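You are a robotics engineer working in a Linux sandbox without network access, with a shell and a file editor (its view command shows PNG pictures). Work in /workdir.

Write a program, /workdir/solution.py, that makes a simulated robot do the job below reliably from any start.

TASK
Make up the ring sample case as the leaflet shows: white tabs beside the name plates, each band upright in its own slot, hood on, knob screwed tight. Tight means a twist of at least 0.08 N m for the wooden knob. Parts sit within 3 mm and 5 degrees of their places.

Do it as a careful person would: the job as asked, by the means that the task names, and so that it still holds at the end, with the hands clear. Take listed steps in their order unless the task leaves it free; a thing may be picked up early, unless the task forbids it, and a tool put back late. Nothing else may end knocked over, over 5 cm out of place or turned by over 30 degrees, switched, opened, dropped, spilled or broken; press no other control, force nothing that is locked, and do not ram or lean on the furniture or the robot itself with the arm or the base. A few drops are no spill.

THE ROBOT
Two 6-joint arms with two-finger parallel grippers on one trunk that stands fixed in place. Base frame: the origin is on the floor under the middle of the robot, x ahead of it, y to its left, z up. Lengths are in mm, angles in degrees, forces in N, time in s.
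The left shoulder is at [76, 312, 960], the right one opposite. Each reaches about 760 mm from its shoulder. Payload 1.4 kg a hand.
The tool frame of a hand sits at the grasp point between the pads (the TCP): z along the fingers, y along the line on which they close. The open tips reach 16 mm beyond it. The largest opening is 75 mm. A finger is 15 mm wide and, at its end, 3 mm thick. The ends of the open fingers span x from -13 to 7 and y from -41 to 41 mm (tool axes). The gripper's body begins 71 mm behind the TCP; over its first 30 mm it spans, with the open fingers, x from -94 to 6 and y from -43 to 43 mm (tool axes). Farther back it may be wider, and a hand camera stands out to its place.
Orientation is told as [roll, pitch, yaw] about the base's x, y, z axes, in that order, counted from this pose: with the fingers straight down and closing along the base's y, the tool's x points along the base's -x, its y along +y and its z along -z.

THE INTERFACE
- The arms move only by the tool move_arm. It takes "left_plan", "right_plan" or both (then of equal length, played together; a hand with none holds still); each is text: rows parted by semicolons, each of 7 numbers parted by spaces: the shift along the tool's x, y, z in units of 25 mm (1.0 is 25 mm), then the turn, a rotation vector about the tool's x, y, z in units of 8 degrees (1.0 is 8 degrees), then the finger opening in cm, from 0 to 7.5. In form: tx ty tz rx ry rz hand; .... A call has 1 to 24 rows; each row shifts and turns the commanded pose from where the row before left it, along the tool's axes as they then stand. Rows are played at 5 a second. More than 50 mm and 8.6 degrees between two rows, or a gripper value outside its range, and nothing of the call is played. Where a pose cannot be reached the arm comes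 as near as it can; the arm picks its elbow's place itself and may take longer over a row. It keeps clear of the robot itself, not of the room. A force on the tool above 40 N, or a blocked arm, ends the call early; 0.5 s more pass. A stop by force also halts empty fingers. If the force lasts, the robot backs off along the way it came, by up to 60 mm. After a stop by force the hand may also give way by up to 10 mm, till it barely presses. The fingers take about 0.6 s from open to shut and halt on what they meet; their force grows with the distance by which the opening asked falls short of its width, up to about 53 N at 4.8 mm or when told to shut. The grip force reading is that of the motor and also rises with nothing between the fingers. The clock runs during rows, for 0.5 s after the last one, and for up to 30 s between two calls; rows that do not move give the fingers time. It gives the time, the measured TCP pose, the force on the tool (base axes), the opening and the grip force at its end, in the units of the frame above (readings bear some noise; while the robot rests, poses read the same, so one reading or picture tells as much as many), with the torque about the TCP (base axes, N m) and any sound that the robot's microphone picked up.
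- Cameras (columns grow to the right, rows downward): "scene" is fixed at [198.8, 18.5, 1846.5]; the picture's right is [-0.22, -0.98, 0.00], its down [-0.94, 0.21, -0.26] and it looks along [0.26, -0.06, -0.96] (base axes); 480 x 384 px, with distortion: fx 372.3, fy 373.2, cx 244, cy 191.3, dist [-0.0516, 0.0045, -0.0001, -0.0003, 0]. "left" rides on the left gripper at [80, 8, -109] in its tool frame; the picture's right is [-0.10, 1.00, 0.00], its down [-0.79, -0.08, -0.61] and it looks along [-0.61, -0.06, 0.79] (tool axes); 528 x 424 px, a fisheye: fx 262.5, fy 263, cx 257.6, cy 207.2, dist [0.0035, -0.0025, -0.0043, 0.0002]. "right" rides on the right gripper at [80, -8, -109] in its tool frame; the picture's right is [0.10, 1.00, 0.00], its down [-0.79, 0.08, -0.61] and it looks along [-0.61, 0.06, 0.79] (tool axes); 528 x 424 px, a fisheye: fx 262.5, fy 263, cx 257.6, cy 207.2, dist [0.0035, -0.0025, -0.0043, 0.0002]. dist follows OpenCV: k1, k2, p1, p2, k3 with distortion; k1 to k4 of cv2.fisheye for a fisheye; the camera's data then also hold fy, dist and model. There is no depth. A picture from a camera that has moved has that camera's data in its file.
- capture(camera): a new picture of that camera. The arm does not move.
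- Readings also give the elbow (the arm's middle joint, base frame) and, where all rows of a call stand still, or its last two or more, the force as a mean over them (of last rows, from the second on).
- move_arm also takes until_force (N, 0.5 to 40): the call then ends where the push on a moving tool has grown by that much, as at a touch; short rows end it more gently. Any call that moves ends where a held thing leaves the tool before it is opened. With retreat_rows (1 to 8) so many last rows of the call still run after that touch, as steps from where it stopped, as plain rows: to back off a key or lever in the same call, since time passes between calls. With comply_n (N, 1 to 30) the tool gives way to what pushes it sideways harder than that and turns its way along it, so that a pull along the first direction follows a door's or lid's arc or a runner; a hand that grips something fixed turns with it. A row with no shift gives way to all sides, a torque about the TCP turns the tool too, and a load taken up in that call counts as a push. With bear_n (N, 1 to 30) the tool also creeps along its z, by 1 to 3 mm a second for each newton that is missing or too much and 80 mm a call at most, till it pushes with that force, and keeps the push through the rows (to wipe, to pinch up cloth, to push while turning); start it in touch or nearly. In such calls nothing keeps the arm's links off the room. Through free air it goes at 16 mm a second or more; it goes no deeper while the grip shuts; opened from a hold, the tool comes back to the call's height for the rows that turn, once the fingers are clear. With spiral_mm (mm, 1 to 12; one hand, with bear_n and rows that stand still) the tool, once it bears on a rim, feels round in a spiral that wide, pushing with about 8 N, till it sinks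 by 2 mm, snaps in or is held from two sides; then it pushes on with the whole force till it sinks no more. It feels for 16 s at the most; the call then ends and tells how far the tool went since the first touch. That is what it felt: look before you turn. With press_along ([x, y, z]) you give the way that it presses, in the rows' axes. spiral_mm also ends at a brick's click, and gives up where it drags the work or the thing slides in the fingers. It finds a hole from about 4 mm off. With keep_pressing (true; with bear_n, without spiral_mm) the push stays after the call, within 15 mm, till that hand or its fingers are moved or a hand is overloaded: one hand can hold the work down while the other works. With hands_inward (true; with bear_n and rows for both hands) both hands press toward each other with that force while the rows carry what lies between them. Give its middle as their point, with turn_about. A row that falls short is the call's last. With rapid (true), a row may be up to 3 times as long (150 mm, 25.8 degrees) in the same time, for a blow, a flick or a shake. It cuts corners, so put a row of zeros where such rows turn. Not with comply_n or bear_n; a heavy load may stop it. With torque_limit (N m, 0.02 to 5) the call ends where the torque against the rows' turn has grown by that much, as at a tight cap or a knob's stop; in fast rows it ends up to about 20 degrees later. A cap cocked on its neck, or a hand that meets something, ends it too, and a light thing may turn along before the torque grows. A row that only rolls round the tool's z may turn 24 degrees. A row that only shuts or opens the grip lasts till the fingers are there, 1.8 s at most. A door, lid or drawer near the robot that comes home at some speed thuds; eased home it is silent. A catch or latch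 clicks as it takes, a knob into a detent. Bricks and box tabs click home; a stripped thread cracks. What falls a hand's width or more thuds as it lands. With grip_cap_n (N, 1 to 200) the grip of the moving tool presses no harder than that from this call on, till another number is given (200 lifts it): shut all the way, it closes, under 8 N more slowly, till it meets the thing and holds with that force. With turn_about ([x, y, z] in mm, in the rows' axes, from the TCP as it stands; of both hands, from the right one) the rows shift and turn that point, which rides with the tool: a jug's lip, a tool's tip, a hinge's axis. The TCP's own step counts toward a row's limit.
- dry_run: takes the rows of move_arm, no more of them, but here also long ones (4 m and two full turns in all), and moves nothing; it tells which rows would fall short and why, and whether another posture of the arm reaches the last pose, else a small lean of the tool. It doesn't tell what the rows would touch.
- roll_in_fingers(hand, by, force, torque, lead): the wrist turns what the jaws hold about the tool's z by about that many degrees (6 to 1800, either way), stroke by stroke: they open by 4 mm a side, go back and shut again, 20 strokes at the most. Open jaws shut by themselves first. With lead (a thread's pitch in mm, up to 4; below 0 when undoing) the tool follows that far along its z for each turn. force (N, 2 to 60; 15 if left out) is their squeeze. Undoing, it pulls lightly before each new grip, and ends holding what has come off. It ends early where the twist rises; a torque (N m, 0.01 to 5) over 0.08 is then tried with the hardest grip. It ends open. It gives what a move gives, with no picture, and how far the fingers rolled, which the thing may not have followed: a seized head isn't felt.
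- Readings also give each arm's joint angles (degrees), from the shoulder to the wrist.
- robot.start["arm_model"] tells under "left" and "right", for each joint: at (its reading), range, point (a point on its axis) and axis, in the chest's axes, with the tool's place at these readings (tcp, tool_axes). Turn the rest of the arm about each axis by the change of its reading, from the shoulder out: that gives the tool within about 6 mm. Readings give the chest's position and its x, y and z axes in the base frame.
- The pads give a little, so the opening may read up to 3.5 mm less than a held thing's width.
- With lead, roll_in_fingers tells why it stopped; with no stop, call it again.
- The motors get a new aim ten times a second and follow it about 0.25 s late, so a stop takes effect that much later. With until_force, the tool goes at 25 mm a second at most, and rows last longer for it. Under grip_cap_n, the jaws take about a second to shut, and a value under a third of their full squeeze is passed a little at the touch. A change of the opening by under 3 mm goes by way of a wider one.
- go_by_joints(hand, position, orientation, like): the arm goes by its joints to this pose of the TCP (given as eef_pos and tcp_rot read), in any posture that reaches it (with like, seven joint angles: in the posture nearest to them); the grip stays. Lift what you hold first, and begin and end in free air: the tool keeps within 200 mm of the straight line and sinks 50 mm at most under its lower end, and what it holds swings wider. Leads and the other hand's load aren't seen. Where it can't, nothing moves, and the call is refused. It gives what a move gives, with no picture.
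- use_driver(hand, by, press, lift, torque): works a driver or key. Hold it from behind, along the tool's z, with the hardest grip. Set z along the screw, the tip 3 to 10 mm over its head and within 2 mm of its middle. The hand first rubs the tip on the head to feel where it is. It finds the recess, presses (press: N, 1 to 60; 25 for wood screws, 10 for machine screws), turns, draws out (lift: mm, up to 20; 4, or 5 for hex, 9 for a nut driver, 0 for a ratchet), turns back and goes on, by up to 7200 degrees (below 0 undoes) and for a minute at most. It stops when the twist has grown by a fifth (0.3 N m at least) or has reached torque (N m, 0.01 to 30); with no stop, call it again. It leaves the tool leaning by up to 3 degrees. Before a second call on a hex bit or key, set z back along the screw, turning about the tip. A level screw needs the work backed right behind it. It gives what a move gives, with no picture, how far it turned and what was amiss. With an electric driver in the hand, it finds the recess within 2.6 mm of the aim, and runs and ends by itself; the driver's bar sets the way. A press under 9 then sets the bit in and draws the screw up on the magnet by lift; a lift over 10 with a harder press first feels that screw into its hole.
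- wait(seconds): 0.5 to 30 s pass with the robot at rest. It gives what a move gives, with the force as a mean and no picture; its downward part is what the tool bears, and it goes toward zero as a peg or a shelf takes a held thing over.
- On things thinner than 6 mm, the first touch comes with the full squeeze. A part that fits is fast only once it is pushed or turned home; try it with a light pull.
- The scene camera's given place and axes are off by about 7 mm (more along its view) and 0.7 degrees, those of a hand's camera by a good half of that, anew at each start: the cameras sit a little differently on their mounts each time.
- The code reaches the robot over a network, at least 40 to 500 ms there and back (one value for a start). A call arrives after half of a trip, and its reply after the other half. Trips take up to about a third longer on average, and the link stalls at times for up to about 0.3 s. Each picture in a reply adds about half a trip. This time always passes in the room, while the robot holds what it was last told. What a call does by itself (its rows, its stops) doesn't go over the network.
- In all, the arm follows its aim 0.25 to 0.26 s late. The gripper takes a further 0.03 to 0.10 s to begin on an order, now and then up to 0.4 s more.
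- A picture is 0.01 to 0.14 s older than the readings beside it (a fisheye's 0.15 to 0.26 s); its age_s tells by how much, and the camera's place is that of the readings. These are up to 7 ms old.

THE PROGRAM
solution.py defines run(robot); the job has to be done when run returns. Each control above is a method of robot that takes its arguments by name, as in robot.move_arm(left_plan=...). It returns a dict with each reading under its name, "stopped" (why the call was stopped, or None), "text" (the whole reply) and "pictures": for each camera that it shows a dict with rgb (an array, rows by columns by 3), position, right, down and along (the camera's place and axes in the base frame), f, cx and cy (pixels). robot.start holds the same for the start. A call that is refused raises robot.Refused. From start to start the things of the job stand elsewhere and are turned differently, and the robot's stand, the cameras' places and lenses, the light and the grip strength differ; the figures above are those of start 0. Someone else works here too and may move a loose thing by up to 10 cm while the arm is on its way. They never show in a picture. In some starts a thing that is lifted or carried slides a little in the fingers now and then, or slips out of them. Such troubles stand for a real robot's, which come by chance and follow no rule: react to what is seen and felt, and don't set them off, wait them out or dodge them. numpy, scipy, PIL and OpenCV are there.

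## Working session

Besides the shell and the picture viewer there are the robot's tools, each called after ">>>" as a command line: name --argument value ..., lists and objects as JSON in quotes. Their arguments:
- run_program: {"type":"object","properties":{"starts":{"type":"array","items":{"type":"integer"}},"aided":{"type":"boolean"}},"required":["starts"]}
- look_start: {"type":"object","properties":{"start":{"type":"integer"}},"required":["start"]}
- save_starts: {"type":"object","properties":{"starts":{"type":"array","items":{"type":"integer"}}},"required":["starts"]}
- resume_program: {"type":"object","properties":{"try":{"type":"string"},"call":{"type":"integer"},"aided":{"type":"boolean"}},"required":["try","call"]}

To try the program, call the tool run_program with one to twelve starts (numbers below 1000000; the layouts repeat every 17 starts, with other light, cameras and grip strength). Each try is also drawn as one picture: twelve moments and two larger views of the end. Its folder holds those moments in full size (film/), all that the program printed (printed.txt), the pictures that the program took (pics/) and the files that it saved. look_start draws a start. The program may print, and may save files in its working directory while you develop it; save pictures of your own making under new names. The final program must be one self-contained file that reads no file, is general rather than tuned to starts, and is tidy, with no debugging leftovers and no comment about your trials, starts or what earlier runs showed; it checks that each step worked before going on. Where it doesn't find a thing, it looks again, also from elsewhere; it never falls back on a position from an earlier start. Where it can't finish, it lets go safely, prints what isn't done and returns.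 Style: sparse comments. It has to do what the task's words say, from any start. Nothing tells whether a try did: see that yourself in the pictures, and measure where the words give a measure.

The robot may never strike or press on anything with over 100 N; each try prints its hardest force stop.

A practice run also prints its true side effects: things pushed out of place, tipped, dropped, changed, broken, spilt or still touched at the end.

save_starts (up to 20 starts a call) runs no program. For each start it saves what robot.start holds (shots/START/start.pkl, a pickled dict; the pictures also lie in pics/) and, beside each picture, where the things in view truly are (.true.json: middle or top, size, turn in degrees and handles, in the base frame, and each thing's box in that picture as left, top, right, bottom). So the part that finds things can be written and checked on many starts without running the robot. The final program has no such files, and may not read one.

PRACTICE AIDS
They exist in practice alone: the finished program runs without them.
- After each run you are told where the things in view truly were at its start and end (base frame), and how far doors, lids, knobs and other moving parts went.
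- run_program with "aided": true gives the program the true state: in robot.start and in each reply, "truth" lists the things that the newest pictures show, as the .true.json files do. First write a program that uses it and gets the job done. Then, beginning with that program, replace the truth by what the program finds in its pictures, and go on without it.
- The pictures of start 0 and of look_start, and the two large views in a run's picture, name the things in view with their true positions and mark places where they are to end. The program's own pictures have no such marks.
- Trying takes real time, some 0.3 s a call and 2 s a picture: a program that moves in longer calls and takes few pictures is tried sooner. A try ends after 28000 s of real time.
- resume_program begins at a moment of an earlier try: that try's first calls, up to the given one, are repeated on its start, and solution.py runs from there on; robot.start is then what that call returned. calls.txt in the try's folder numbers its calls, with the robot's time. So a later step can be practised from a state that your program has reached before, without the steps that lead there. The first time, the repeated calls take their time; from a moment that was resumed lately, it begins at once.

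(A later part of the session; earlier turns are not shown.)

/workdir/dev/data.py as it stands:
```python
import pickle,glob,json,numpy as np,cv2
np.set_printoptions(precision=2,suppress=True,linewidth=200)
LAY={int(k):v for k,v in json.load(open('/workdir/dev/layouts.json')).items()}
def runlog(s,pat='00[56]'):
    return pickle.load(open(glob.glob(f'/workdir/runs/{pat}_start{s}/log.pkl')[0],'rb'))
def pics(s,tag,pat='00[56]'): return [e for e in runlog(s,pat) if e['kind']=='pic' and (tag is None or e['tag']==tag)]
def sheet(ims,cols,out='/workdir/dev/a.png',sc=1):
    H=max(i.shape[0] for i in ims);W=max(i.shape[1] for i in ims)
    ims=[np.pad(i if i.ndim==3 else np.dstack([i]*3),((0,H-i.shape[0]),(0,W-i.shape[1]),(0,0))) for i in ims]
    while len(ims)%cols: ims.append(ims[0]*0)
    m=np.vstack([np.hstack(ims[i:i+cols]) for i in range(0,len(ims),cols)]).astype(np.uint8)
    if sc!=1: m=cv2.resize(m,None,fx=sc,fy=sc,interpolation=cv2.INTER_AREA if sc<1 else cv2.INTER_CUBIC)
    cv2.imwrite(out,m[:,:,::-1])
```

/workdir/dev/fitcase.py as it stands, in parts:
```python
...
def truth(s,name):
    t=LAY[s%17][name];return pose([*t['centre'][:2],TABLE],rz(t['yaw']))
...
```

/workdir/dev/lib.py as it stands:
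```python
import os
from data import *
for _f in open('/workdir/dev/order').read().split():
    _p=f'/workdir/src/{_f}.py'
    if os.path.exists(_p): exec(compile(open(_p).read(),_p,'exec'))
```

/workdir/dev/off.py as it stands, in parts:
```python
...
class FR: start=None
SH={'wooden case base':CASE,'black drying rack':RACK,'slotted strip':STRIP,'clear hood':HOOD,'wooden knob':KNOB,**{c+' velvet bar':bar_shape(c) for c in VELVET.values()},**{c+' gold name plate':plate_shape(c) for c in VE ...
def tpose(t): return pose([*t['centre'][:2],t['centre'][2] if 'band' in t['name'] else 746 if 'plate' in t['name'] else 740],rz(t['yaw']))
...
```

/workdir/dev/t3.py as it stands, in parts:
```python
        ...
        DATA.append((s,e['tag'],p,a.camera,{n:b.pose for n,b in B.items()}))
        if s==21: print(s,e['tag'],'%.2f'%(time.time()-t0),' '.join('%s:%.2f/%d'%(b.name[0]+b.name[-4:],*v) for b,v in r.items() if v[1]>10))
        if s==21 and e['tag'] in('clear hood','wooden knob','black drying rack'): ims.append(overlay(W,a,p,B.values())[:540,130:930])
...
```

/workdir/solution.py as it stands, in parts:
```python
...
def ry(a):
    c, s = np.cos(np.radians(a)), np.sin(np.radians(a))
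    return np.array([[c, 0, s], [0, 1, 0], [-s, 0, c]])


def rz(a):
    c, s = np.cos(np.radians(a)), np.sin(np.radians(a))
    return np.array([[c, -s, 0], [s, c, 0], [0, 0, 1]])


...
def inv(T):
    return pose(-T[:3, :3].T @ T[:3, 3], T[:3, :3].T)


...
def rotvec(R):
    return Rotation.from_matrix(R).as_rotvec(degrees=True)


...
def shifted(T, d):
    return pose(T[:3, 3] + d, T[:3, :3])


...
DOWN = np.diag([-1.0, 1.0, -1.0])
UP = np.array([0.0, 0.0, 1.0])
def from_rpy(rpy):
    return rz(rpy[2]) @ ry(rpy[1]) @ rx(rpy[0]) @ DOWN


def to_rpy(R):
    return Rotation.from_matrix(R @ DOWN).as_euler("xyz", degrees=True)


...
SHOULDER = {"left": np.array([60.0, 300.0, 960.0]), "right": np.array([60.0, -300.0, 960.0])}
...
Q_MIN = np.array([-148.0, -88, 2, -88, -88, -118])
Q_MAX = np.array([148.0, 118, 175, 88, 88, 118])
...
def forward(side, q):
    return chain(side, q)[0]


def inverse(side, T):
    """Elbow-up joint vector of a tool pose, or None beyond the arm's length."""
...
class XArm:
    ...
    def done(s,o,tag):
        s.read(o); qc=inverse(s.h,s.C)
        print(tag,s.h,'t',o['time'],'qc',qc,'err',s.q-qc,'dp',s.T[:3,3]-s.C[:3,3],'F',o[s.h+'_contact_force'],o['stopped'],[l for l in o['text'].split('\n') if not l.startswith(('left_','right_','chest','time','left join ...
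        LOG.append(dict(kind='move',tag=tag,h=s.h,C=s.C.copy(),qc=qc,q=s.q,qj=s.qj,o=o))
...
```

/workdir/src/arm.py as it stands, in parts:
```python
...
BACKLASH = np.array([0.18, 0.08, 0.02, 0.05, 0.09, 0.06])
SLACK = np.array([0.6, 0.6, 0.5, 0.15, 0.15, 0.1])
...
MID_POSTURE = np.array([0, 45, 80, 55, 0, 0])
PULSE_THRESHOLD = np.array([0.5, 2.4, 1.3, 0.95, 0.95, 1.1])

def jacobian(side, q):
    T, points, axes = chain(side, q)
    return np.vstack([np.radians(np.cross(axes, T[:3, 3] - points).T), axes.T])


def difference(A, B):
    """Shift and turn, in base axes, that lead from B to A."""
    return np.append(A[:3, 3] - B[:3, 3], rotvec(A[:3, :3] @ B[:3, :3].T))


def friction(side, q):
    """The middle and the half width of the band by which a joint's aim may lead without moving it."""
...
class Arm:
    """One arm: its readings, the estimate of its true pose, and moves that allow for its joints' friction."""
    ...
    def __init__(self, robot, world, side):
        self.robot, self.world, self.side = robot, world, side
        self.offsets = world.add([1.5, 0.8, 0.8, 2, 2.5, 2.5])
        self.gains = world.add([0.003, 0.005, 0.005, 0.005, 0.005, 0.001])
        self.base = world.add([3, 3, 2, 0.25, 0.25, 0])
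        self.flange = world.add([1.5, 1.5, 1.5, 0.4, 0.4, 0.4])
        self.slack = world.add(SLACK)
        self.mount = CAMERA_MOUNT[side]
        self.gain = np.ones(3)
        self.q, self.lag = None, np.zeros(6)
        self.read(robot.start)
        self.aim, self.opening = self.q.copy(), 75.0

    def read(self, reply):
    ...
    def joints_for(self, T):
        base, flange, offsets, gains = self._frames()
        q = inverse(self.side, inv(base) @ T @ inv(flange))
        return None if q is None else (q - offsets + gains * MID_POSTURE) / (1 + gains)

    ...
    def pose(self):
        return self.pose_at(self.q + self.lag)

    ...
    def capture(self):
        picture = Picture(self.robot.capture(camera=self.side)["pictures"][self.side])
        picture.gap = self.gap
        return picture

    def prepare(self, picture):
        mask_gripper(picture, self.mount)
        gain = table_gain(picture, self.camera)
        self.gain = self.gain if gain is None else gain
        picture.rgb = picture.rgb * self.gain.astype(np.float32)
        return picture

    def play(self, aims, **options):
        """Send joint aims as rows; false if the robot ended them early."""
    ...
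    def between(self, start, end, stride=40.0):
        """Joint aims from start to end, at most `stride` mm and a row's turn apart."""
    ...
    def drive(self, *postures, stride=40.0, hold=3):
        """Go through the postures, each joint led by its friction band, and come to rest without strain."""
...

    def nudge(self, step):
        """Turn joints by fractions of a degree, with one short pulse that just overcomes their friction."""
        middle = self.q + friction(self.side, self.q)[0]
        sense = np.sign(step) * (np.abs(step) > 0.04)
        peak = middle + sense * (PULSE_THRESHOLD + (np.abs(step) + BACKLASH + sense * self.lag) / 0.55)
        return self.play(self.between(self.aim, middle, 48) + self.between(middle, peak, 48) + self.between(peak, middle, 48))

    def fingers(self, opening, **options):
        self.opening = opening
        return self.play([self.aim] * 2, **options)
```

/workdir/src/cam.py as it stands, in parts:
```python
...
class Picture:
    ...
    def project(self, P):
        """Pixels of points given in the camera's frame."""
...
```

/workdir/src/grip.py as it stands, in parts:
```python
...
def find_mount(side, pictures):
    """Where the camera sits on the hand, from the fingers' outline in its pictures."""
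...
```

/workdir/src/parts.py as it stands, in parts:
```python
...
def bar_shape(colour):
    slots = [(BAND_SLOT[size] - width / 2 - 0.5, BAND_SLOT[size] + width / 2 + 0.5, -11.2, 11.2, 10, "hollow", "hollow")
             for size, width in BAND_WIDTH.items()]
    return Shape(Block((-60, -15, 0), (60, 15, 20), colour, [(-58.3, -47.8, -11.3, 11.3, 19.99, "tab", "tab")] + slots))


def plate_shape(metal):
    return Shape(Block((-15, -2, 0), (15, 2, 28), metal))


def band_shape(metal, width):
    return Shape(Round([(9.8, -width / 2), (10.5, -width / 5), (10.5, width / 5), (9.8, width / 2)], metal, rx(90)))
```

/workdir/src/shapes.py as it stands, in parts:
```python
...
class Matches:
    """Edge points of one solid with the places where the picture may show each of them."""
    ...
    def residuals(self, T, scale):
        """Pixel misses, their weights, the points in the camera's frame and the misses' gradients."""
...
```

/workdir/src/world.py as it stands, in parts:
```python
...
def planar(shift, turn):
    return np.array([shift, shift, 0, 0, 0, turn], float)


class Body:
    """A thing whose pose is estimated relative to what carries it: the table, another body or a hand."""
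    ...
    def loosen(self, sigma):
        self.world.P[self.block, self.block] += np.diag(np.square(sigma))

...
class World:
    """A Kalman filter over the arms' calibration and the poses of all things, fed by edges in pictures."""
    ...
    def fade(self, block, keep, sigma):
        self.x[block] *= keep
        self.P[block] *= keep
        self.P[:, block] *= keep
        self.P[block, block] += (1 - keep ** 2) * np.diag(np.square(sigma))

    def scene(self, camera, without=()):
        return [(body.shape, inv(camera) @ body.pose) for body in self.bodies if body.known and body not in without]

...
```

View /workdir/dev/a.png

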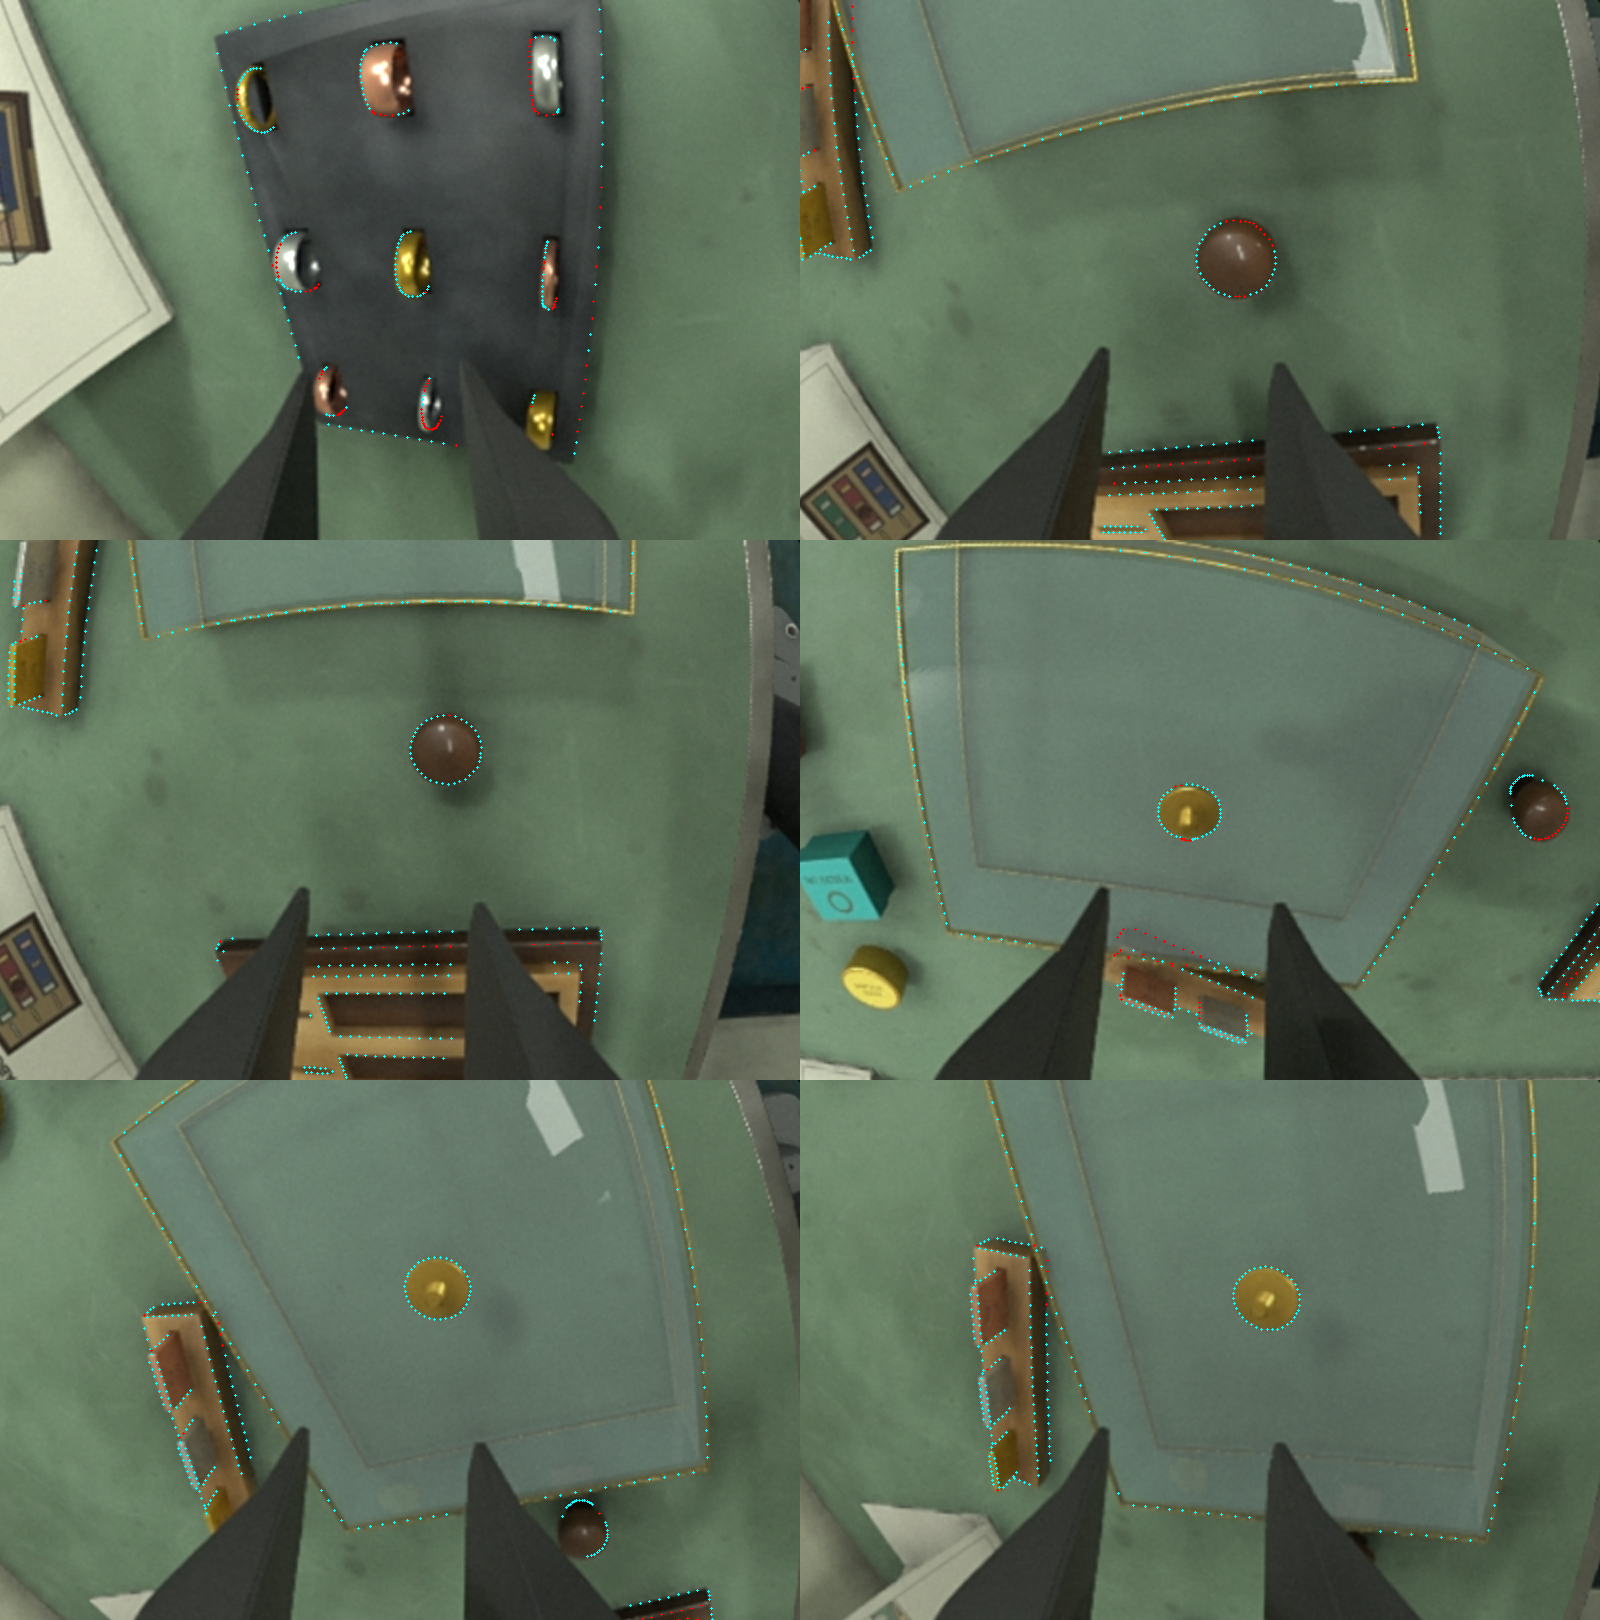

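```bash
cd /workdir/dev && cat > t2.py <<'E'
from lib import *
for pat,s in (('009',22),('007',25),('008',21)):
    M=[e for e in runlog(s,pat) if e['kind']=='move' and e['h']=='left' and (pat=='009' or e['tag']=='wait')]
    X=np.array([e['qc']-e['q'] for e in M]);Y=[]
    for e in M:
        J=jacobian('left',e['q']);Y.append(np.degrees(J[:3].T)@e['o']['left_contact_force']/1000+J[3:].T@e['o']['left_moment'])
    Y=np.array(Y)
    print([ (np.polyfit(X[:,j],Y[:,j],1).round(3).tolist(),np.corrcoef(X[:,j],Y[:,j])[0,1].round(2).item()) for j in range(6)])
E
python3 t2.py
```

```text
[([-0.541, 0.02], -0.19), ([0.277, 0.179], 0.27), ([-1.809, -0.545], -0.55), ([-0.707, 0.022], -0.22), ([-0.089, 0.0], -0.17), ([-0.08, -0.003], -0.37)]
[([-0.328, -0.031], -0.27), ([0.202, -0.014], 0.34), ([-1.551, -0.339], -0.77), ([1.252, 0.135], 0.55), ([-0.036, -0.027], -0.19), ([-0.075, 0.015], -0.29)]
[([-0.668, 0.04], -0.71), ([0.432, 0.178], 0.77), ([-1.811, -0.055], -0.94), ([1.415, 0.479], 0.72), ([0.071, 0.033], 0.26), ([-0.087, -0.008], -0.28)]
```

```bash
cd /workdir && python3 - <<'E'
p='src/arm.py';s=open(p).read()
s=s.replace("PULSE_THRESHOLD = np.array([0.5, 2.4, 1.3, 0.95, 0.95, 1.1])","""STIFFNESS = np.array([1.4, 1.4, 1.4, 0.175, 0.175, 0.175])
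PULSE_SCATTER = np.array([0.07, 0.1, 0.12, 0.08, 0.06, 0.06])
JOINT_SETS = np.array([[k >> j & 1 for j in range(6)] for k in range(1, 64)], float)""")
s=s.replace("self.q, self.lag = None, np.zeros(6)","self.q, self.lag, self.stiction = None, np.zeros(6), np.zeros((3, 6))")
a=s.index("    def nudge");b=s.index("    def fingers")
s=s[:a]+'''    def nudge(self, step):
        """Turn joints by fractions of a degree, with one short pulse that just overcomes their friction."""
        middle, band = friction(self.side, self.q)
        start, middle = self.q, middle + self.q
        sense = (np.sign(step) * (np.abs(step) > 0.02)).astype(int)
        wanted = np.abs(step) + BACKLASH + sense * self.lag
        peak = middle + sense * (1.45 * band + 0.15 + self.stiction[sense, range(6)] + wanted / 0.55)
        done = self.play(self.between(self.aim, middle, 49) + self.between(middle, peak, 49) + self.between(peak, middle, 49))
        short = wanted - sense * (self.q - start)
        self.stiction[sense, range(6)] += 0.8 * short + 0.08 * (short > 0.75 * wanted)
        self.stiction = np.clip(self.stiction, -0.5 * band - 0.1, 0.5 * band + 0.3)
        return done

    def settle(self, target, tolerance, tries=8):
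        """Trim the tool's pose till its miss, in the target's axes, is within the tolerances."""
        axes = np.kron(np.eye(2), target[:3, :3].T) / np.array(tolerance, float)[:, None]
        for _ in range(tries):
            miss = axes @ difference(target, self.pose)
            if np.abs(miss).max() < 1:
                return True
            J = (axes @ jacobian(self.side, self.q)) * JOINT_SETS[:, None]
            effect = np.sum(J ** 2, axis=1)
            H = J.transpose(0, 2, 1) @ J + (0.004 * effect + 0.02)[:, None] * np.eye(6)
            steps = np.linalg.solve(H, (miss @ J)[..., None])[..., 0]
            step = steps[np.argmin(effect @ PULSE_SCATTER ** 2 - np.sum(steps * (miss @ J), axis=1))]
            if not (self.nudge(step) if np.abs(step).max() < 1 else self.drive(self.q + self.lag + step, stride=10)):
                return False
        return np.abs(axes @ difference(target, self.pose)).max() < 2

'''+s[b:]
open(p,'w').write(s)
E
cat > dev/xb.py <<'E'

import pickle,contextlib,time
np.set_printoptions(precision=2,suppress=True,linewidth=200)
SH={'wooden case base':CASE,'black drying rack':RACK,'slotted strip':STRIP,'clear hood':HOOD,'wooden knob':KNOB,**{c+' velvet bar':bar_shape(c) for c in VELVET.values()},**{c+' gold name plate':plate_shape(c) for c in VELVET},**{f'{z} {c} gold band':band_shape(c,w) for c in VELVET for z,w in BAND_WIDTH.items()}}
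def tpose(t): return pose([*t['centre'][:2],t['centre'][2] if 'band' in t['name'] else 746 if 'plate' in t['name'] else 740],rz(t['yaw']))
def overlay(W,a,p,bodies,sc=2):
    im=np.clip(cv2.resize(p.rgb,None,fx=sc,fy=sc,interpolation=cv2.INTER_CUBIC),0,255);cam=a.camera;S=W.scene(cam)
    for b in bodies:
        for so in b.shape.solids:
            T=inv(cam)@b.pose;m=Matches(p,so,T,S,3);r,w,P,J=m.residuals(T,1.2)
            for x,ww in zip(p.project(P),w/m.trust): cv2.circle(im,(int((x[0]+.5)*sc),int((x[1]+.5)*sc)),1,(0,255,255) if ww>.3 else (255,0,0),-1)
    return im
class Spy:
    def __init__(s,r): s.r=r;s.start=r.start;s.n=0;s.truth={t['name']:t for t in r.start.get('truth') or []};s.Refused=r.Refused
    def __getattr__(s,k):
        def f(**kw):
            o=getattr(s.r,k)(**kw);s.n+=1
            s.truth.update({t['name']:t for t in o.get('truth') or []})
            ex=[l for l in o['text'].split('\n') if not l.startswith(('left_','right_','chest','time','left joints','right joints'))]
            if k!='capture' and (ex or o['stopped']): print('   #',s.n,k,o['stopped'],ex)
            return o
        return f
class X:
    def __init__(s,robot):
        s.r=Spy(robot);s.W=World();s.A={h:Arm(s.r,s.W,h) for h in SHOULDER};s.k=0
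        import json
        LAY=json.loads(LAYOUTS);c=s.r.truth['wooden case base']['centre']
        L=min(LAY.values(),key=lambda l:np.linalg.norm(np.subtract(l['wooden case base']['centre'],c)));L.update(s.r.truth)
        s.B=B={n:Body(s.W,n,SH[n]) for n in SH if n in L}
        for n,b in B.items():
            par=B.get('black drying rack') if 'band' in n else B.get('slotted strip') if 'plate' in n else None
            b.put(par,(inv(par.pose) if par else np.eye(4))@tpose(L[n]),planar(.5,.5))
        s.case=B['wooden case base']
    def park(s,h): s.A[h].drive(np.array([45 if h=='left' else -45,0,100,75,0,0.]))
    def calib(s,h):
        a=s.A[h];sg=1 if h=='left' else -1;P=[]
        for p,y,g in (([310,sg*330,980],0,75),([310,sg*230,980],0,50),([290,sg*80,980],-sg*15,75)):
            a.opening=g;a.drive(inverse(h,pose(p,from_rpy([0,-10,y]))));P.append((a.capture(),a.q,a.lag))
        a.mount=find_mount(h,[p[0] for p in P])
        for p,a.q,a.lag in P:
            s.W.fade(a.slack,0,SLACK);s.W.fit(a,a.prepare(p),[b for b in s.B.values() if 'band' not in b.name],(20,12,6,3))
    def look(s,a,tag,reaches=(8,4,3),bodies=None):
        p=a.prepare(a.capture());T=a.pose
        bs=bodies or [b for b in s.B.values() if np.linalg.norm(b.middle-a.pose[:3,3])<120+b.shape.radius and ('band' not in b.name or b.parent is a)]
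        for b in bs:
            if b.parent is None: b.loosen(planar(.3,.1))
        r=s.W.fit(a,p,bs,reaches);s.k+=1
        print('look',s.k,tag,'call',s.r.n,'corr',difference(a.pose,T),' '.join('%s:%.2f/%d'%(b.name[0]+b.name[-4:],*v) for b,v in r.items()))
        cv2.imwrite('o%03d.jpg'%s.k,overlay(s.W,a,p,bs)[:,:,::-1])
    def tr(s,n): t=s.r.truth[n];return n,t['centre'],t['yaw'],t['tilt']
    def grasp(s,a,poses,point,depth):
        best=None
        for f in (0,180):
            for pi in range(-50,41,5):
                G=pose(point,rz(f)@ry(pi)@DOWN)@pose([0,0,-depth]);c=abs(pi);pick=[]
                for Ts in poses:
                    o=[]
                    for i,T in enumerate(Ts):
                        q=a.joints_for(T@G)
                        if q is not None and (q>Q_MIN+5).all() and (q<Q_MAX-5).all() and q[2]>35: o.append((abs(q[5])*.02+max(0,60-q[2])*.3,i))
                    c+=min(o)[0] if o else 1e9;pick.append(min(o)[1] if o else 0)
                if best is None or c<best[0]: best=c,G,pick
        print('grasp cost',best[0]);return best[1:]
    def go(s,a,*Ts,**kw): return a.drive(*[a.joints_for(T) for T in Ts],**kw)
    def settle(s,a,T,tol):
        n=s.r.n;m=difference(T,a.pose);ok=a.settle(T,tol);print('settle',ok,s.r.n-n,m,'->',difference(T,a.pose))
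    def press(s,a,T,F,hold=3,n=3):
        q=a.joints_for(T);mid,band=friction(a.side,a.q);J=jacobian(a.side,a.q)
        lead=np.degrees(J[:3].T)@F/1000/STIFFNESS;d=q-a.q-a.lag
        sense=np.clip(d/.25,-1,1);aim=a.q+d+mid+sense*band+lead;st=a.q+mid+sense*band
        a.play(a.between(a.aim,st)+[st+(aim-st)*k/n for k in range(1,n+1)]+[aim]*hold)
        print('press',F,'miss',difference(T,a.pose),'F',a.reply[a.side+'_contact_force'],'gap',a.gap)
    def relax(s,a): a.play(a.between(a.aim,a.q+friction(a.side,a.q)[0]))
def run(robot):
    with contextlib.redirect_stdout(open('out.txt','w',buffering=1)):
        try: main(X(robot))
        except Exception:
            import traceback;print(traceback.format_exc())
E
cat > dev/mk.sh <<'E'
cd /workdir; (for f in kin cam grip shapes parts world arm find; do cat src/$f.py; done; echo; echo "LAYOUTS='''$(cat dev/layouts.json)'''"; cat dev/xb.py dev/$1.py) > solution.py
E
cat > dev/e7.py <<'E'
def transfer(x,a,name,point,depth,width,parent,seats,rim,cap=20):
    b=x.B[name];print('=====',name)
    G,pick=x.grasp(a,[[b.pose],[parent.pose@S for S in seats]],point,depth);seat=seats[pick[1]]
    a.opening=width+20
    x.go(a,shifted(b.pose@G,[0,0,70]),shifted(b.pose@G,[0,0,30]));x.look(a,'hover')
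    x.settle(a,shifted(b.pose@G,[0,0,20]),[2,2,4,1,1,1])
    x.go(a,b.pose@G,stride=8);x.look(a,'down')
    x.settle(a,b.pose@G,[1,.5,1,1,.7,1])
    T=a.pose;a.fingers(0,grip_cap_n=cap);print('grip',a.gap,a.reply[a.side+'_finger_force'],difference(a.pose,T))
    a.play([a.aim]*2);print('grip',a.gap,a.reply[a.side+'_finger_force'])
    D=inv(a.pose)@b.pose@G;rest=pose(D[:3,3]*[1,0,1],ry(rotvec(D[:3,:3])[1]))@inv(G)
    b.put(a,rest,[1,.25,1,.3,1.5,.3] if 'band' not in name else [1,.05,1,0,0,0])
    x.go(a,shifted(a.pose,[0,0,20]),shifted(a.pose,[0,0,60]),stride=12);x.look(a,'lifted');print(x.W.x[b.block],a.gap,x.tr(name))
    tool=lambda h:parent.pose@shifted(seat,[0,0,h])@inv(b.local)
    x.go(a,tool(60),tool(rim+14));x.look(a,'over');print(x.W.x[b.block])
    x.go(a,tool(rim+4),stride=5);x.settle(a,tool(rim+2),[1,1,1,.5,.5,.5]);x.look(a,'near');print(x.W.x[b.block])
    x.settle(a,tool(rim+1.5),[.35,.25,.8,.5,.5,.3]);x.look(a,'near2')
    def rel(): D=inv(parent.pose@seat)@b.pose;print('  rel',D[:3,3],rotvec(D[:3,:3]),x.tr(name),b.middle);return D
    rel()
    x.press(a,tool(rim-3),[0,0,-1.5]);x.look(a,'touch');D=rel()
    if D[2,3]>rim-2:
        x.relax(a)
        a.play([a.aim]*2,bear_n=6,spiral_mm=3,press_along=(a.pose[:3,:3].T@-UP).tolist());x.look(a,'spiral');rel();print(a.reply[a.side+'_contact_force']);a.aim=a.q.copy()
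    else:
        x.press(a,tool(-1),[0,0,-2]);x.look(a,'home');rel();x.relax(a)
    a.fingers(width+12);b.put(parent,seat,[.5,.5,.1,.1,.1,.5])
    T=shifted(a.pose,[0,0,60]);x.go(a,shifted(a.pose,[0,0,20]),T,stride=12);print('up miss',difference(T,a.pose))
    x.look(a,'after');rel();print(x.tr('wooden case base'))
    T=forward(a.side,a.q);a.read(x.r.go_by_joints(hand=a.side,position=T[:3,3].tolist(),orientation=to_rpy(T[:3,:3]).tolist(),like=a.reply[a.side+'_joint angles']));a.aim=inverse(a.side,T);print('sync',a.q-a.aim,a.reply['time'])
def main(x):
    x.park('right');x.calib('left');a=x.A['left']
    transfer(x,a,'red velvet bar',[0,0,15],10,30,x.case,[pose([POCKET_X,0,12])],8)
    for z,w in BAND_WIDTH.items():
        transfer(x,a,z+' yellow gold band',[0,0,0],15,w,x.B['red velvet bar'],[pose([BAND_SLOT[z],0,21],rz(t)) for t in (90,-90)],9.5,12)
    x.park('left');x.calib('right');a=x.A['right']
    transfer(x,a,'yellow gold name plate',[0,0,22],10,4,x.case,[pose([PLATE_X,0,12])],8)
E
sh dev/mk.sh e7
```

```text
(no output)
```

>>> run_program --starts '[22]' --aided true

```text
start 22: the program ran to its end; ended at 263 s after 179 calls; force stops 0; side effects: none; picture: runs/010_start22/film.png
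truly, at the start (base frame, mm): wooden case base middle [351.0, 24.0, 750.0], turned 156.0 degrees; blue velvet bar middle [296.0, 236.0, 750.0], turned -84.0 degrees; rose gold name plate middle [562.0, -208.0, 760.0], turned -86.0 degrees; narrow rose gold band middle [455.0, 241.0, 756.0], turned -87.0 degrees; medium rose gold band middle [536.0, 303.0, 756.0], turned -87.0 degrees; wide rose gold band middle [500.0, 185.0, 756.0], turned -87.0 degrees; red velvet bar middle [544.0, 377.0, 750.0], turned 165.0 degrees; yellow gold name plate middle [555.0, -112.0, 760.0], turned -86.0 degrees; narrow yellow gold band middle [542.0, 188.0, 756.0], turned -87.0 degrees; medium yellow gold band middle [497.0, 243.0, 756.0], turned -87.0 degrees; wide yellow gold band middle [452.0, 299.0, 756.0], turned -87.0 degrees; green velvet bar middle [390.0, 296.0, 750.0], turned -79.0 degrees; white gold name plate middle [559.0, -160.0, 760.0], turned -86.0 degrees; narrow white gold band middle [494.0, 301.0, 756.0], turned -87.0 degrees; medium white gold band middle [458.0, 183.0, 756.0], turned -87.0 degrees; wide white gold band middle [539.0, 245.0, 756.0], turned -87.0 degrees
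truly, at the end (base frame, mm): wooden case base middle [352.0, 24.0, 750.0], turned 156.0 degrees; blue velvet bar middle [296.0, 236.0, 750.0], turned -84.0 degrees; rose gold name plate middle [563.0, -208.0, 760.0], turned -88.0 degrees; narrow rose gold band middle [454.0, 241.0, 757.0], turned -87.0 degrees; medium rose gold band middle [535.0, 304.0, 757.0], turned -87.0 degrees; wide rose gold band middle [499.0, 185.0, 757.0], turned -87.0 degrees; red velvet bar middle [334.0, 32.0, 762.0], turned 155.0 degrees; yellow gold name plate middle [411.0, -3.0, 766.0], turned 156.0 degrees; narrow yellow gold band middle [371.0, 15.0, 773.0], turned 65.0 degrees; medium yellow gold band middle [334.0, 32.0, 774.0], turned -114.0 degrees; wide yellow gold band middle [297.0, 48.0, 773.0], turned -115.0 degrees; green velvet bar middle [390.0, 296.0, 750.0], turned -79.0 degrees; white gold name plate middle [560.0, -160.0, 760.0], turned -86.0 degrees; narrow white gold band middle [493.0, 301.0, 757.0], turned -87.0 degrees; medium white gold band middle [457.0, 183.0, 757.0], turned -87.0 degrees; wide white gold band middle [538.0, 245.0, 757.0], turned -87.0 degrees
[ WARN:0@21.107] global loadsave.cpp:1063 imwrite_ Unsupported depth image for selected encoder is fallbacked to CV_8U.
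```

```bash
cd /workdir; cut -c1-190 runs/010_start22/out.txt
```

```text
===== red velvet bar
grasp cost 8.217546695784195
look 1 hover call 9 corr [ 0.7   3.75  1.46  0.08 -0.19  0.31] brack:0.47/116 g bar:0.33/32 r bar:0.72/139
settle True 1 [ 1.47 -6.13 -8.72 -0.2  -0.54 -1.41] -> [-0.02 -0.34 -1.11  0.23 -0.2  -0.06]
look 2 down call 12 corr [ 0.19 -2.14  0.7   0.12  0.2  -0.03] brack:0.45/97 g bar:0.60/0 r bar:0.64/139
settle True 2 [-1.12  2.23 -2.08 -0.04 -0.06  0.08] -> [-0.14  0.25  0.14 -0.72 -0.17  0.04]
grip 29.7 16.9 [-0.01  0.02 -0.01 -0.   -0.   -0.  ]
grip 29.7 16.4
look 3 lifted call 18 corr [-0.33 -0.4  -0.05 -0.02  0.04 -0.  ] brack:0.48/120 r bar:0.65/113
[-0.14  0.17 -0.42 -0.02  0.4   0.1 ] 29.7 ('red velvet bar', [544.0, 376.0, 810.0], 165.0, 0)
look 4 over call 20 corr [-0.24 -0.61  0.74 -0.11 -0.3  -0.06] wbase:0.67/296 r bar:0.65/105
[-0.14  0.18 -0.43 -0.03  0.42  0.1 ]
settle True 3 [-0.05 -0.14 -3.26  0.1   0.13  0.21] -> [ 0.06 -0.14 -0.22 -0.01  0.01  0.  ]
look 5 near call 25 corr [ 0.66  0.96 -0.98  0.08 -0.05  0.08] wbase:0.63/311 r bar:0.65/110
[-0.15  0.2  -0.43 -0.    0.44  0.12]
settle True 8 [-1.04 -1.76  0.26 -0.06  0.07 -0.21] -> [-0.12 -0.1   0.26  0.46 -0.33  0.03]
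look 6 near2 call 34 corr [-0.32  0.12 -0.07  0.04  0.01 -0.  ] wbase:0.62/304 r bar:0.64/102
  rel [0.53 0.15 9.16] [ 0.54 -0.12 -0.04] ('red velvet bar', [334.0, 32.0, 770.0], 156.0, 1) [332.94  30.32 771.16]
press [0, 0, -1.5] miss [-0.43 -0.43  1.19  0.12 -0.18  0.02] F [-0.6, 1.2, 2.4] gap 29.7
look 7 touch call 36 corr [ 0.25 -0.    0.27  0.02 -0.05  0.01] wbase:0.59/299 r bar:0.64/103
  rel [-0.84 -0.82  4.1 ] [ 0.13 -0.08  0.03] ('red velvet bar', [335.0, 32.0, 766.0], 156.0, 1) [334.05  30.58 766.1 ]
press [0, 0, -2] miss [-0.31 -0.63 -2.05  0.08 -0.07  0.02] F [1.4, 0.5, 6.6] gap 29.7
look 8 home call 38 corr [ 0.09  0.04  0.21  0.01 -0.03  0.  ] wbase:0.63/305 r bar:0.64/102
  rel [-0.26 -0.92  1.27] [ 0.07 -0.01  0.02] ('red velvet bar', [335.0, 32.0, 763.0], 156.0, 1) [333.3   30.81 763.27]
up miss [0.25 0.27 0.48 0.04 0.01 0.11]
look 9 after call 42 corr [ 0.47  0.41 -0.05  0.07 -0.1   0.02] wbase:0.68/352 r bar:0.74/129
  rel [-0.37 -0.55  0.05] [0.01 0.05 0.05] ('red velvet bar', [335.0, 32.0, 762.0], 156.0, 0) [332.91  30.15 762.05]
('wooden case base', [351.0, 24.0, 750.0], 156.0, 0)
sync [ 0.03  0.02  0.05 -0.07 -0.03 -0.02] 61.8
===== wide yellow gold band
grasp cost 2.9014039193831156
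look 10 hover call 45 corr [ 2.08  2.02 -0.4   0.18 -0.09  0.12] brack:0.47/94 g bar:0.88/128 b bar:0.83/149
settle True 1 [ 0.84 -3.16 -9.05 -0.27 -0.35 -0.83] -> [-0.46 -0.7  -1.26  0.1   0.12 -0.4 ]
look 11 down call 48 corr [ 0.   -0.54  0.29  0.09 -0.07 -0.07] brack:0.29/78 g bar:0.88/123 b bar:0.85/145
settle True 2 [ 0.23  0.11 -1.37 -0.09  0.1  -0.19] -> [ 0.22 -0.09 -0.   -0.15 -0.02  0.31]
grip 7.7 28.8 [ 0.69  0.09  0.08  0.04 -0.17  0.07]
grip 7.7 29.2
look 12 lifted call 54 corr [ 0.01 -0.24  0.1  -0.06 -0.   -0.03] brack:0.63/88 g bar:0.93/154 wband:0.32/12
[ 0.36 -0.    0.35  0.    0.    0.  ] 7.7 ('wide yellow gold band', [452.0, 299.0, 817.0], -85.0, 87)
look 13 over call 56 corr [-2.04 -1.68  0.17 -0.1  -0.16 -0.17] wbase:0.71/350 r bar:0.63/115 wband:0.37/12
[ 0.5  -0.01  0.39  0.    0.    0.  ]
settle True 1 [ 0.1   1.01 -2.37  0.12 -0.07  0.2 ] -> [-0.2  -0.18  0.13 -0.34 -0.03  0.2 ]
look 14 near call 59 corr [ 0.99  1.28 -0.74  0.14  0.    0.1 ] wbase:0.65/376 r bar:0.62/105 wband:0.44/12
[ 0.41 -0.01  0.66  0.    0.    0.  ]
settle True 4 [-2.17 -2.93  0.1  -0.5  -0.06 -0.16] -> [ 0.13 -0.23  0.33 -0.05 -0.5   0.1 ]
look 15 near2 call 64 corr [-0.63 -0.77 -0.1  -0.03 -0.05 -0.04] wbase:0.65/381 r bar:0.61/110 wband:0.36/12
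  rel [ 1.71 -0.84 10.6 ] [-0.46 -0.17 -0.17] ('wide yellow gold band', [297.0, 47.0, 783.0], -112.0, 87) [295.33  45.15 783.61]
press [0, 0, -1.5] miss [ 1.43  1.02 -2.48 -0.13 -0.52  0.08] F [-1.1, -1.0, 5.9] gap 7.7
look 16 touch call 66 corr [-0.03 -0.01  0.1   0.   -0.05 -0.01] wbase:0.66/383 r bar:0.63/108 wband:0.38/12
  rel [ 1.59 -1.05  9.11] [-0.52 -0.08 -0.13] ('wide yellow gold band', [296.0, 48.0, 782.0], -112.0, 87) [295.25  45.39 782.12]
   # 68 move_arm stopped in row 2 (left hand): it sank and bears again, or is held from two sides; the commanded pose is now the measured one ['the left tool went since the first touch: [1.7
look 17 spiral call 69 corr [-0.1   0.35 -0.32  0.02 -0.07  0.01] wbase:0.68/341 r bar:0.60/104 wband:0.41/8
  rel [1.92 0.94 2.51] [-0.06 -0.07 -0.24] ('wide yellow gold band', [298.0, 46.0, 775.0], -113.0, 87) [297.1   43.64 775.53]
[-0.4, 0.2, 2.5]
up miss [-0.53  0.2   0.91  0.02  0.04  0.07]
look 18 after call 72 corr [ 0.88 -0.18  0.19 -0.07  0.    0.01] wbase:0.68/374 r bar:0.57/119
  rel [0. 0. 0.] [0. 0. 0.] ('wide yellow gold band', [296.0, 48.0, 773.0], -115.0, 90) [296.42  45.89 773.03]
('wooden case base', [352.0, 24.0, 750.0], 156.0, 0)
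sync [-0.04  0.04  0.02  0.02  0.01 -0.03] 106.6
===== medium yellow gold band
grasp cost 2.823814249831536
look 19 hover call 75 corr [ 0.14  2.27 -0.05  0.19  0.03  0.  ] brack:0.61/96 g bar:0.82/153
settle True 1 [ 2.54 -6.26 -8.17 -0.66 -0.47 -0.76] -> [ 0.75  0.57  0.46  0.08 -0.31 -0.17]
look 20 down call 78 corr [ 0.28 -1.7   0.03 -0.03 -0.01 -0.02] brack:0.65/95 g bar:0.87/132
settle True 4 [-0.78  2.74 -1.75 -0.1   0.19  0.18] -> [ 0.05  0.5  -0.2   0.26 -0.26  0.03]
grip 5.2 13.5 [ 0.03 -0.01 -0.   -0.   -0.01  0.  ]
grip 5.2 13.1
look 21 lifted call 86 corr [ 0.    0.93 -0.04  0.1   0.01  0.  ] brack:0.60/104 g bar:0.81/153 mband:0.38/11
[ 0.94 -0.    0.62  0.    0.    0.  ] 5.2 ('medium yellow gold band', [496.0, 243.0, 816.0], -87.0, 90)
look 22 over call 88 corr [-0.55 -1.14  0.23 -0.16  0.16 -0.08] wbase:0.73/354 r bar:0.44/110 mband:0.45/11
[ 1.27 -0.01  0.92  0.    0.    0.  ]
settle True 1 [-0.24  0.79 -2.89  0.09  0.22  0.04] -> [ 0.27  0.    0.34 -0.22 -0.    0.03]
look 23 near call 91 corr [ 0.54  0.69 -0.85  0.12  0.04  0.03] wbase:0.69/377 r bar:0.36/99 mband:0.54/9
[ 1.5  -0.01  1.09  0.    0.    0.  ]
settle True 2 [-0.85 -1.47  0.55 -0.34 -0.04 -0.13] -> [-0.11  0.09  0.16  0.15 -0.32  0.01]
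look 24 near2 call 94 corr [-0.09 -0.2   0.28 -0.06  0.03 -0.01] wbase:0.64/383 r bar:0.48/104 mband:0.44/9
  rel [ 0.85  0.1  11.16] [-0.23 -0.34 -0.06] ('medium yellow gold band', [333.0, 30.0, 783.0], -114.0, 91) [332.51  28.99 784.43]
press [0, 0, -1.5] miss [ 0.62  0.01  1.7   0.06 -0.42  0.06] F [0.9, 0.2, 2.1] gap 5.2
look 25 touch call 96 corr [ 0.03  0.16 -0.08  0.02 -0.    0.  ] wbase:0.67/375 r bar:0.44/98 mband:0.55/9
  rel [-0.17 -0.77  4.78] [-0.36 -0.22 -0.06] ('medium yellow gold band', [333.0, 32.0, 776.0], -114.0, 91) [332.06  29.87 778.07]
press [0, 0, -2] miss [ 0.48 -0.61 -3.29 -0.22 -0.09 -0.04] F [1.6, -2.6, 6.6] gap 5.2
look 26 home call 98 corr [ 0.   -0.02  0.09  0.   -0.02 -0.  ] wbase:0.64/374 r bar:0.48/98 mband:0.36/9
  rel [-0.28 -0.65  2.37] [-0.16  0.17  0.06] ('medium yellow gold band', [333.0, 32.0, 774.0], -114.0, 91) [332.19  30.   775.69]
up miss [-0.01  0.35 -1.33  0.18  0.23  0.34]
look 27 after call 102 corr [ 0.22  0.34 -0.   -0.02 -0.01  0.03] wbase:0.63/404 r bar:0.65/111
  rel [0. 0. 0.] [0. 0. 0.] ('medium yellow gold band', [334.0, 32.0, 773.0], -114.0, 90) [332.48  29.17 773.32]
('wooden case base', [351.0, 24.0, 750.0], 156.0, 0)
sync [-0.04  0.04  0.01  0.   -0.02 -0.03] 147.7
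===== narrow yellow gold band
grasp cost 3.3322644202610814
look 28 hover call 106 corr [ 0.41  1.44 -0.48  0.03 -0.09 -0.01] brack:0.49/86
settle True 1 [ 3.56 -3.27 -6.29 -0.49 -0.46  0.38] -> [ 0.36 -0.25 -0.82 -0.03 -0.02 -0.17]
look 29 down call 109 corr [-0.31 -0.92 -0.32  0.08 -0.06  0.02] brack:0.41/71
settle True 1 [ 0.2   1.48 -1.17 -0.05  0.33 -0.09] -> [-0.08  0.   -0.79 -0.55  0.42 -0.09]
grip 2.8 13.8 [-0.04 -0.3   0.09 -0.1   0.02 -0.  ]
grip 2.8 13.8
look 30 lifted call 114 corr [ 0.07 -0.17  0.01  0.1   0.   -0.02] brack:0.61/90 nband:0.82/12
[-0.06  0.01  0.33  0.    0.    0.  ] 2.8 ('narrow yellow gold band', [542.0, 188.0, 817.0], -87.0, 90)
look 31 over call 117 corr [-0.72 -0.63 -0.77 -0.13 -0.08  0.01] wbase:0.64/390 r bar:0.69/102 nband:0.45/10
[-0.07  0.01  0.29  0.    0.    0.  ]
settle True 1 [ 0.43  0.82 -3.13 -0.08  0.2  -0.11] -> [ 0.13  0.83  0.06  0.04 -0.13  0.06]
look 32 near call 120 corr [ 0.65  0.69 -0.42  0.03  0.02  0.02] wbase:0.64/386 r bar:0.61/89 nband:0.74/12
[-0.06  0.    0.2   0.    0.    0.  ]
settle True 1 [-1.44 -1.04  0.06  0.01 -0.15 -0.19] -> [-0.35 -0.2   0.2  -0.02 -0.17 -0.2 ]
look 33 near2 call 122 corr [-0.6  -0.75  0.38 -0.07  0.   -0.01] wbase:0.60/350 r bar:0.69/99 nband:0.69/12
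  rel [-4.06  1.21 10.95] [ 0.13  0.12 -0.03] ('narrow yellow gold band', [368.0, 12.0, 783.0], 66.0, 89) [367.76  11.18 784.4 ]
press [0, 0, -1.5] miss [ 2.79  1.4   2.27  0.12 -0.15  0.38] F [0.3, -0.2, 2.3] gap 2.8
look 34 touch call 124 corr [0.59 0.46 0.03 0.02 0.04 0.  ] wbase:0.60/376 r bar:0.50/89 nband:0.69/12
  rel [-0.34  0.89  4.16] [ 0.12  0.17 -0.28] ('narrow yellow gold band', [370.0, 16.0, 777.0], 65.0, 89) [368.26  13.31 777.62]
press [0, 0, -2] miss [-0.05  1.06 -0.97  0.29 -0.01  0.11] F [-2.5, 1.0, 5.6] gap 2.8
look 35 home call 126 corr [ 0.02  0.06  0.23  0.02 -0.   -0.  ] wbase:0.58/375 r bar:0.54/85 nband:0.29/7
  rel [-0.73 -0.41  0.19] [-0.11  0.26 -0.08] ('narrow yellow gold band', [371.0, 15.0, 773.0], 66.0, 89) [369.28  12.16 773.65]
up miss [-0.02  0.67 -0.2   0.01  0.03  0.01]
look 36 after call 130 corr [ 0.39  0.3   0.05 -0.   -0.05  0.01] wbase:0.66/415 r bar:0.67/102
  rel [0. 0. 0.] [0. 0. 0.] ('narrow yellow gold band', [371.0, 15.0, 773.0], 65.0, 90) [368.84  12.59 773.47]
('wooden case base', [351.0, 24.0, 750.0], 156.0, 0)
sync [ 0.05  0.03  0.01 -0.02 -0.01 -0.02] 191.2
===== yellow gold name plate
grasp cost 9.809313967629588
look 37 hover call 141 corr [3.28 0.59 0.38 0.22 0.23 0.07] wbase:0.46/88 wlate:0.11/41 ylate:0.34/42 rlate:0.21/38
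settle True 1 [-1.66 -0.31 -9.92 -0.2  -0.2  -0.55] -> [-0.04  0.3  -0.99 -0.07 -0.66  0.15]
look 38 down call 144 corr [ 0.09  1.16 -0.16 -0.11  0.21 -0.01] wbase:0.29/77 wlate:0.08/39 ylate:0.29/42 rlate:0.20/14
settle True 7 [-1.65 -2.59 -4.24 -0.17 -0.13 -0.01] -> [-0.43 -0.58 -0.73  0.43 -0.69 -0.28]
grip 3.5 16.8 [ 0.07  0.01  0.07  0.   -0.02  0.  ]
grip 3.5 17.1
look 39 lifted call 155 corr [-0.24 -0.05 -0.05 -0.01  0.04 -0.  ] wlate:0.24/9 ylate:0.43/14 rlate:0.60/0
[-0.18 -0.03 -0.16  0.05  0.04  0.02] 3.5 ('yellow gold name plate', [559.0, -111.0, 826.0], -86.0, 1)
look 40 over call 158 corr [-0.63  2.21  2.75 -0.19 -0.58 -0.03] wbase:0.62/307 r bar:0.60/2 ylate:0.38/7
[-0.15 -0.04 -0.16  0.04  0.03  0.03]
settle True 8 [ 2.38 -1.29 -2.49 -0.08 -0.6  -0.12] -> [ 0.52 -1.2  -0.24  0.02 -0.24  0.08]
look 41 near call 168 corr [ 0.92 -0.88 -0.38 -0.13 -0.06 -0.08] wbase:0.59/287 r bar:0.60/0 ylate:0.35/7
[-0.18 -0.03 -0.16  0.03 -0.    0.02]
settle True 1 [-0.71  0.27 -0.36  0.12 -0.21  0.31] -> [-0.1  -0.15 -0.24  0.03 -0.43  0.01]
look 42 near2 call 170 corr [-0.07  0.02 -0.04 -0.01 -0.01 -0.  ] wbase:0.62/286 r bar:0.60/0 ylate:0.44/7
  rel [0.39 0.02 9.7 ] [ 0.2  -0.4  -0.02] ('yellow gold name plate', [411.0, -3.0, 771.0], 156.0, 2) [409.44  -4.4  775.7 ]
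press [0, 0, -1.5] miss [ 0.73  0.46  0.13  0.02 -0.46  0.02] F [1.3, -0.2, 1.9] gap 3.5
look 43 touch call 172 corr [ 0.07  0.08  0.38  0.03 -0.04 -0.  ] wbase:0.64/280 r bar:0.60/0 ylate:0.39/7
  rel [0.56 0.48 5.26] [ 0.16 -0.41 -0.03] ('yellow gold name plate', [410.0, -3.0, 767.0], 156.0, 2) [408.92  -4.96 771.26]
press [0, 0, -2] miss [-0.33  0.74 -4.48  0.33  0.01 -0.06] F [0.3, 0.9, 6.2] gap 3.5
look 44 home call 174 corr [-0.24  0.18  0.51 -0.01 -0.02  0.01] wbase:0.61/278 r bar:0.60/0 ylate:0.45/7
  rel [0.34 0.47 3.99] [0.28 0.13 0.1 ] ('yellow gold name plate', [410.0, -3.0, 766.0], 156.0, 1) [409.65  -5.44 769.99]
up miss [-1.45 -1.57 -1.39 -0.14  0.12 -0.02]
look 45 after call 178 corr [-0.06 -0.18  0.21 -0.11 -0.07  0.02] wbase:0.70/316 r bar:0.48/44 ylate:0.47/27
  rel [0.11 0.45 0.  ] [-0.    0.    0.06] ('yellow gold name plate', [411.0, -3.0, 766.0], 156.0, 0) [409.88  -5.49 766.  ]
('wooden case base', [352.0, 24.0, 750.0], 156.0, 0)
sync [-0.02  0.06  0.01 -0.04 -0.09  0.01] 262.9
```

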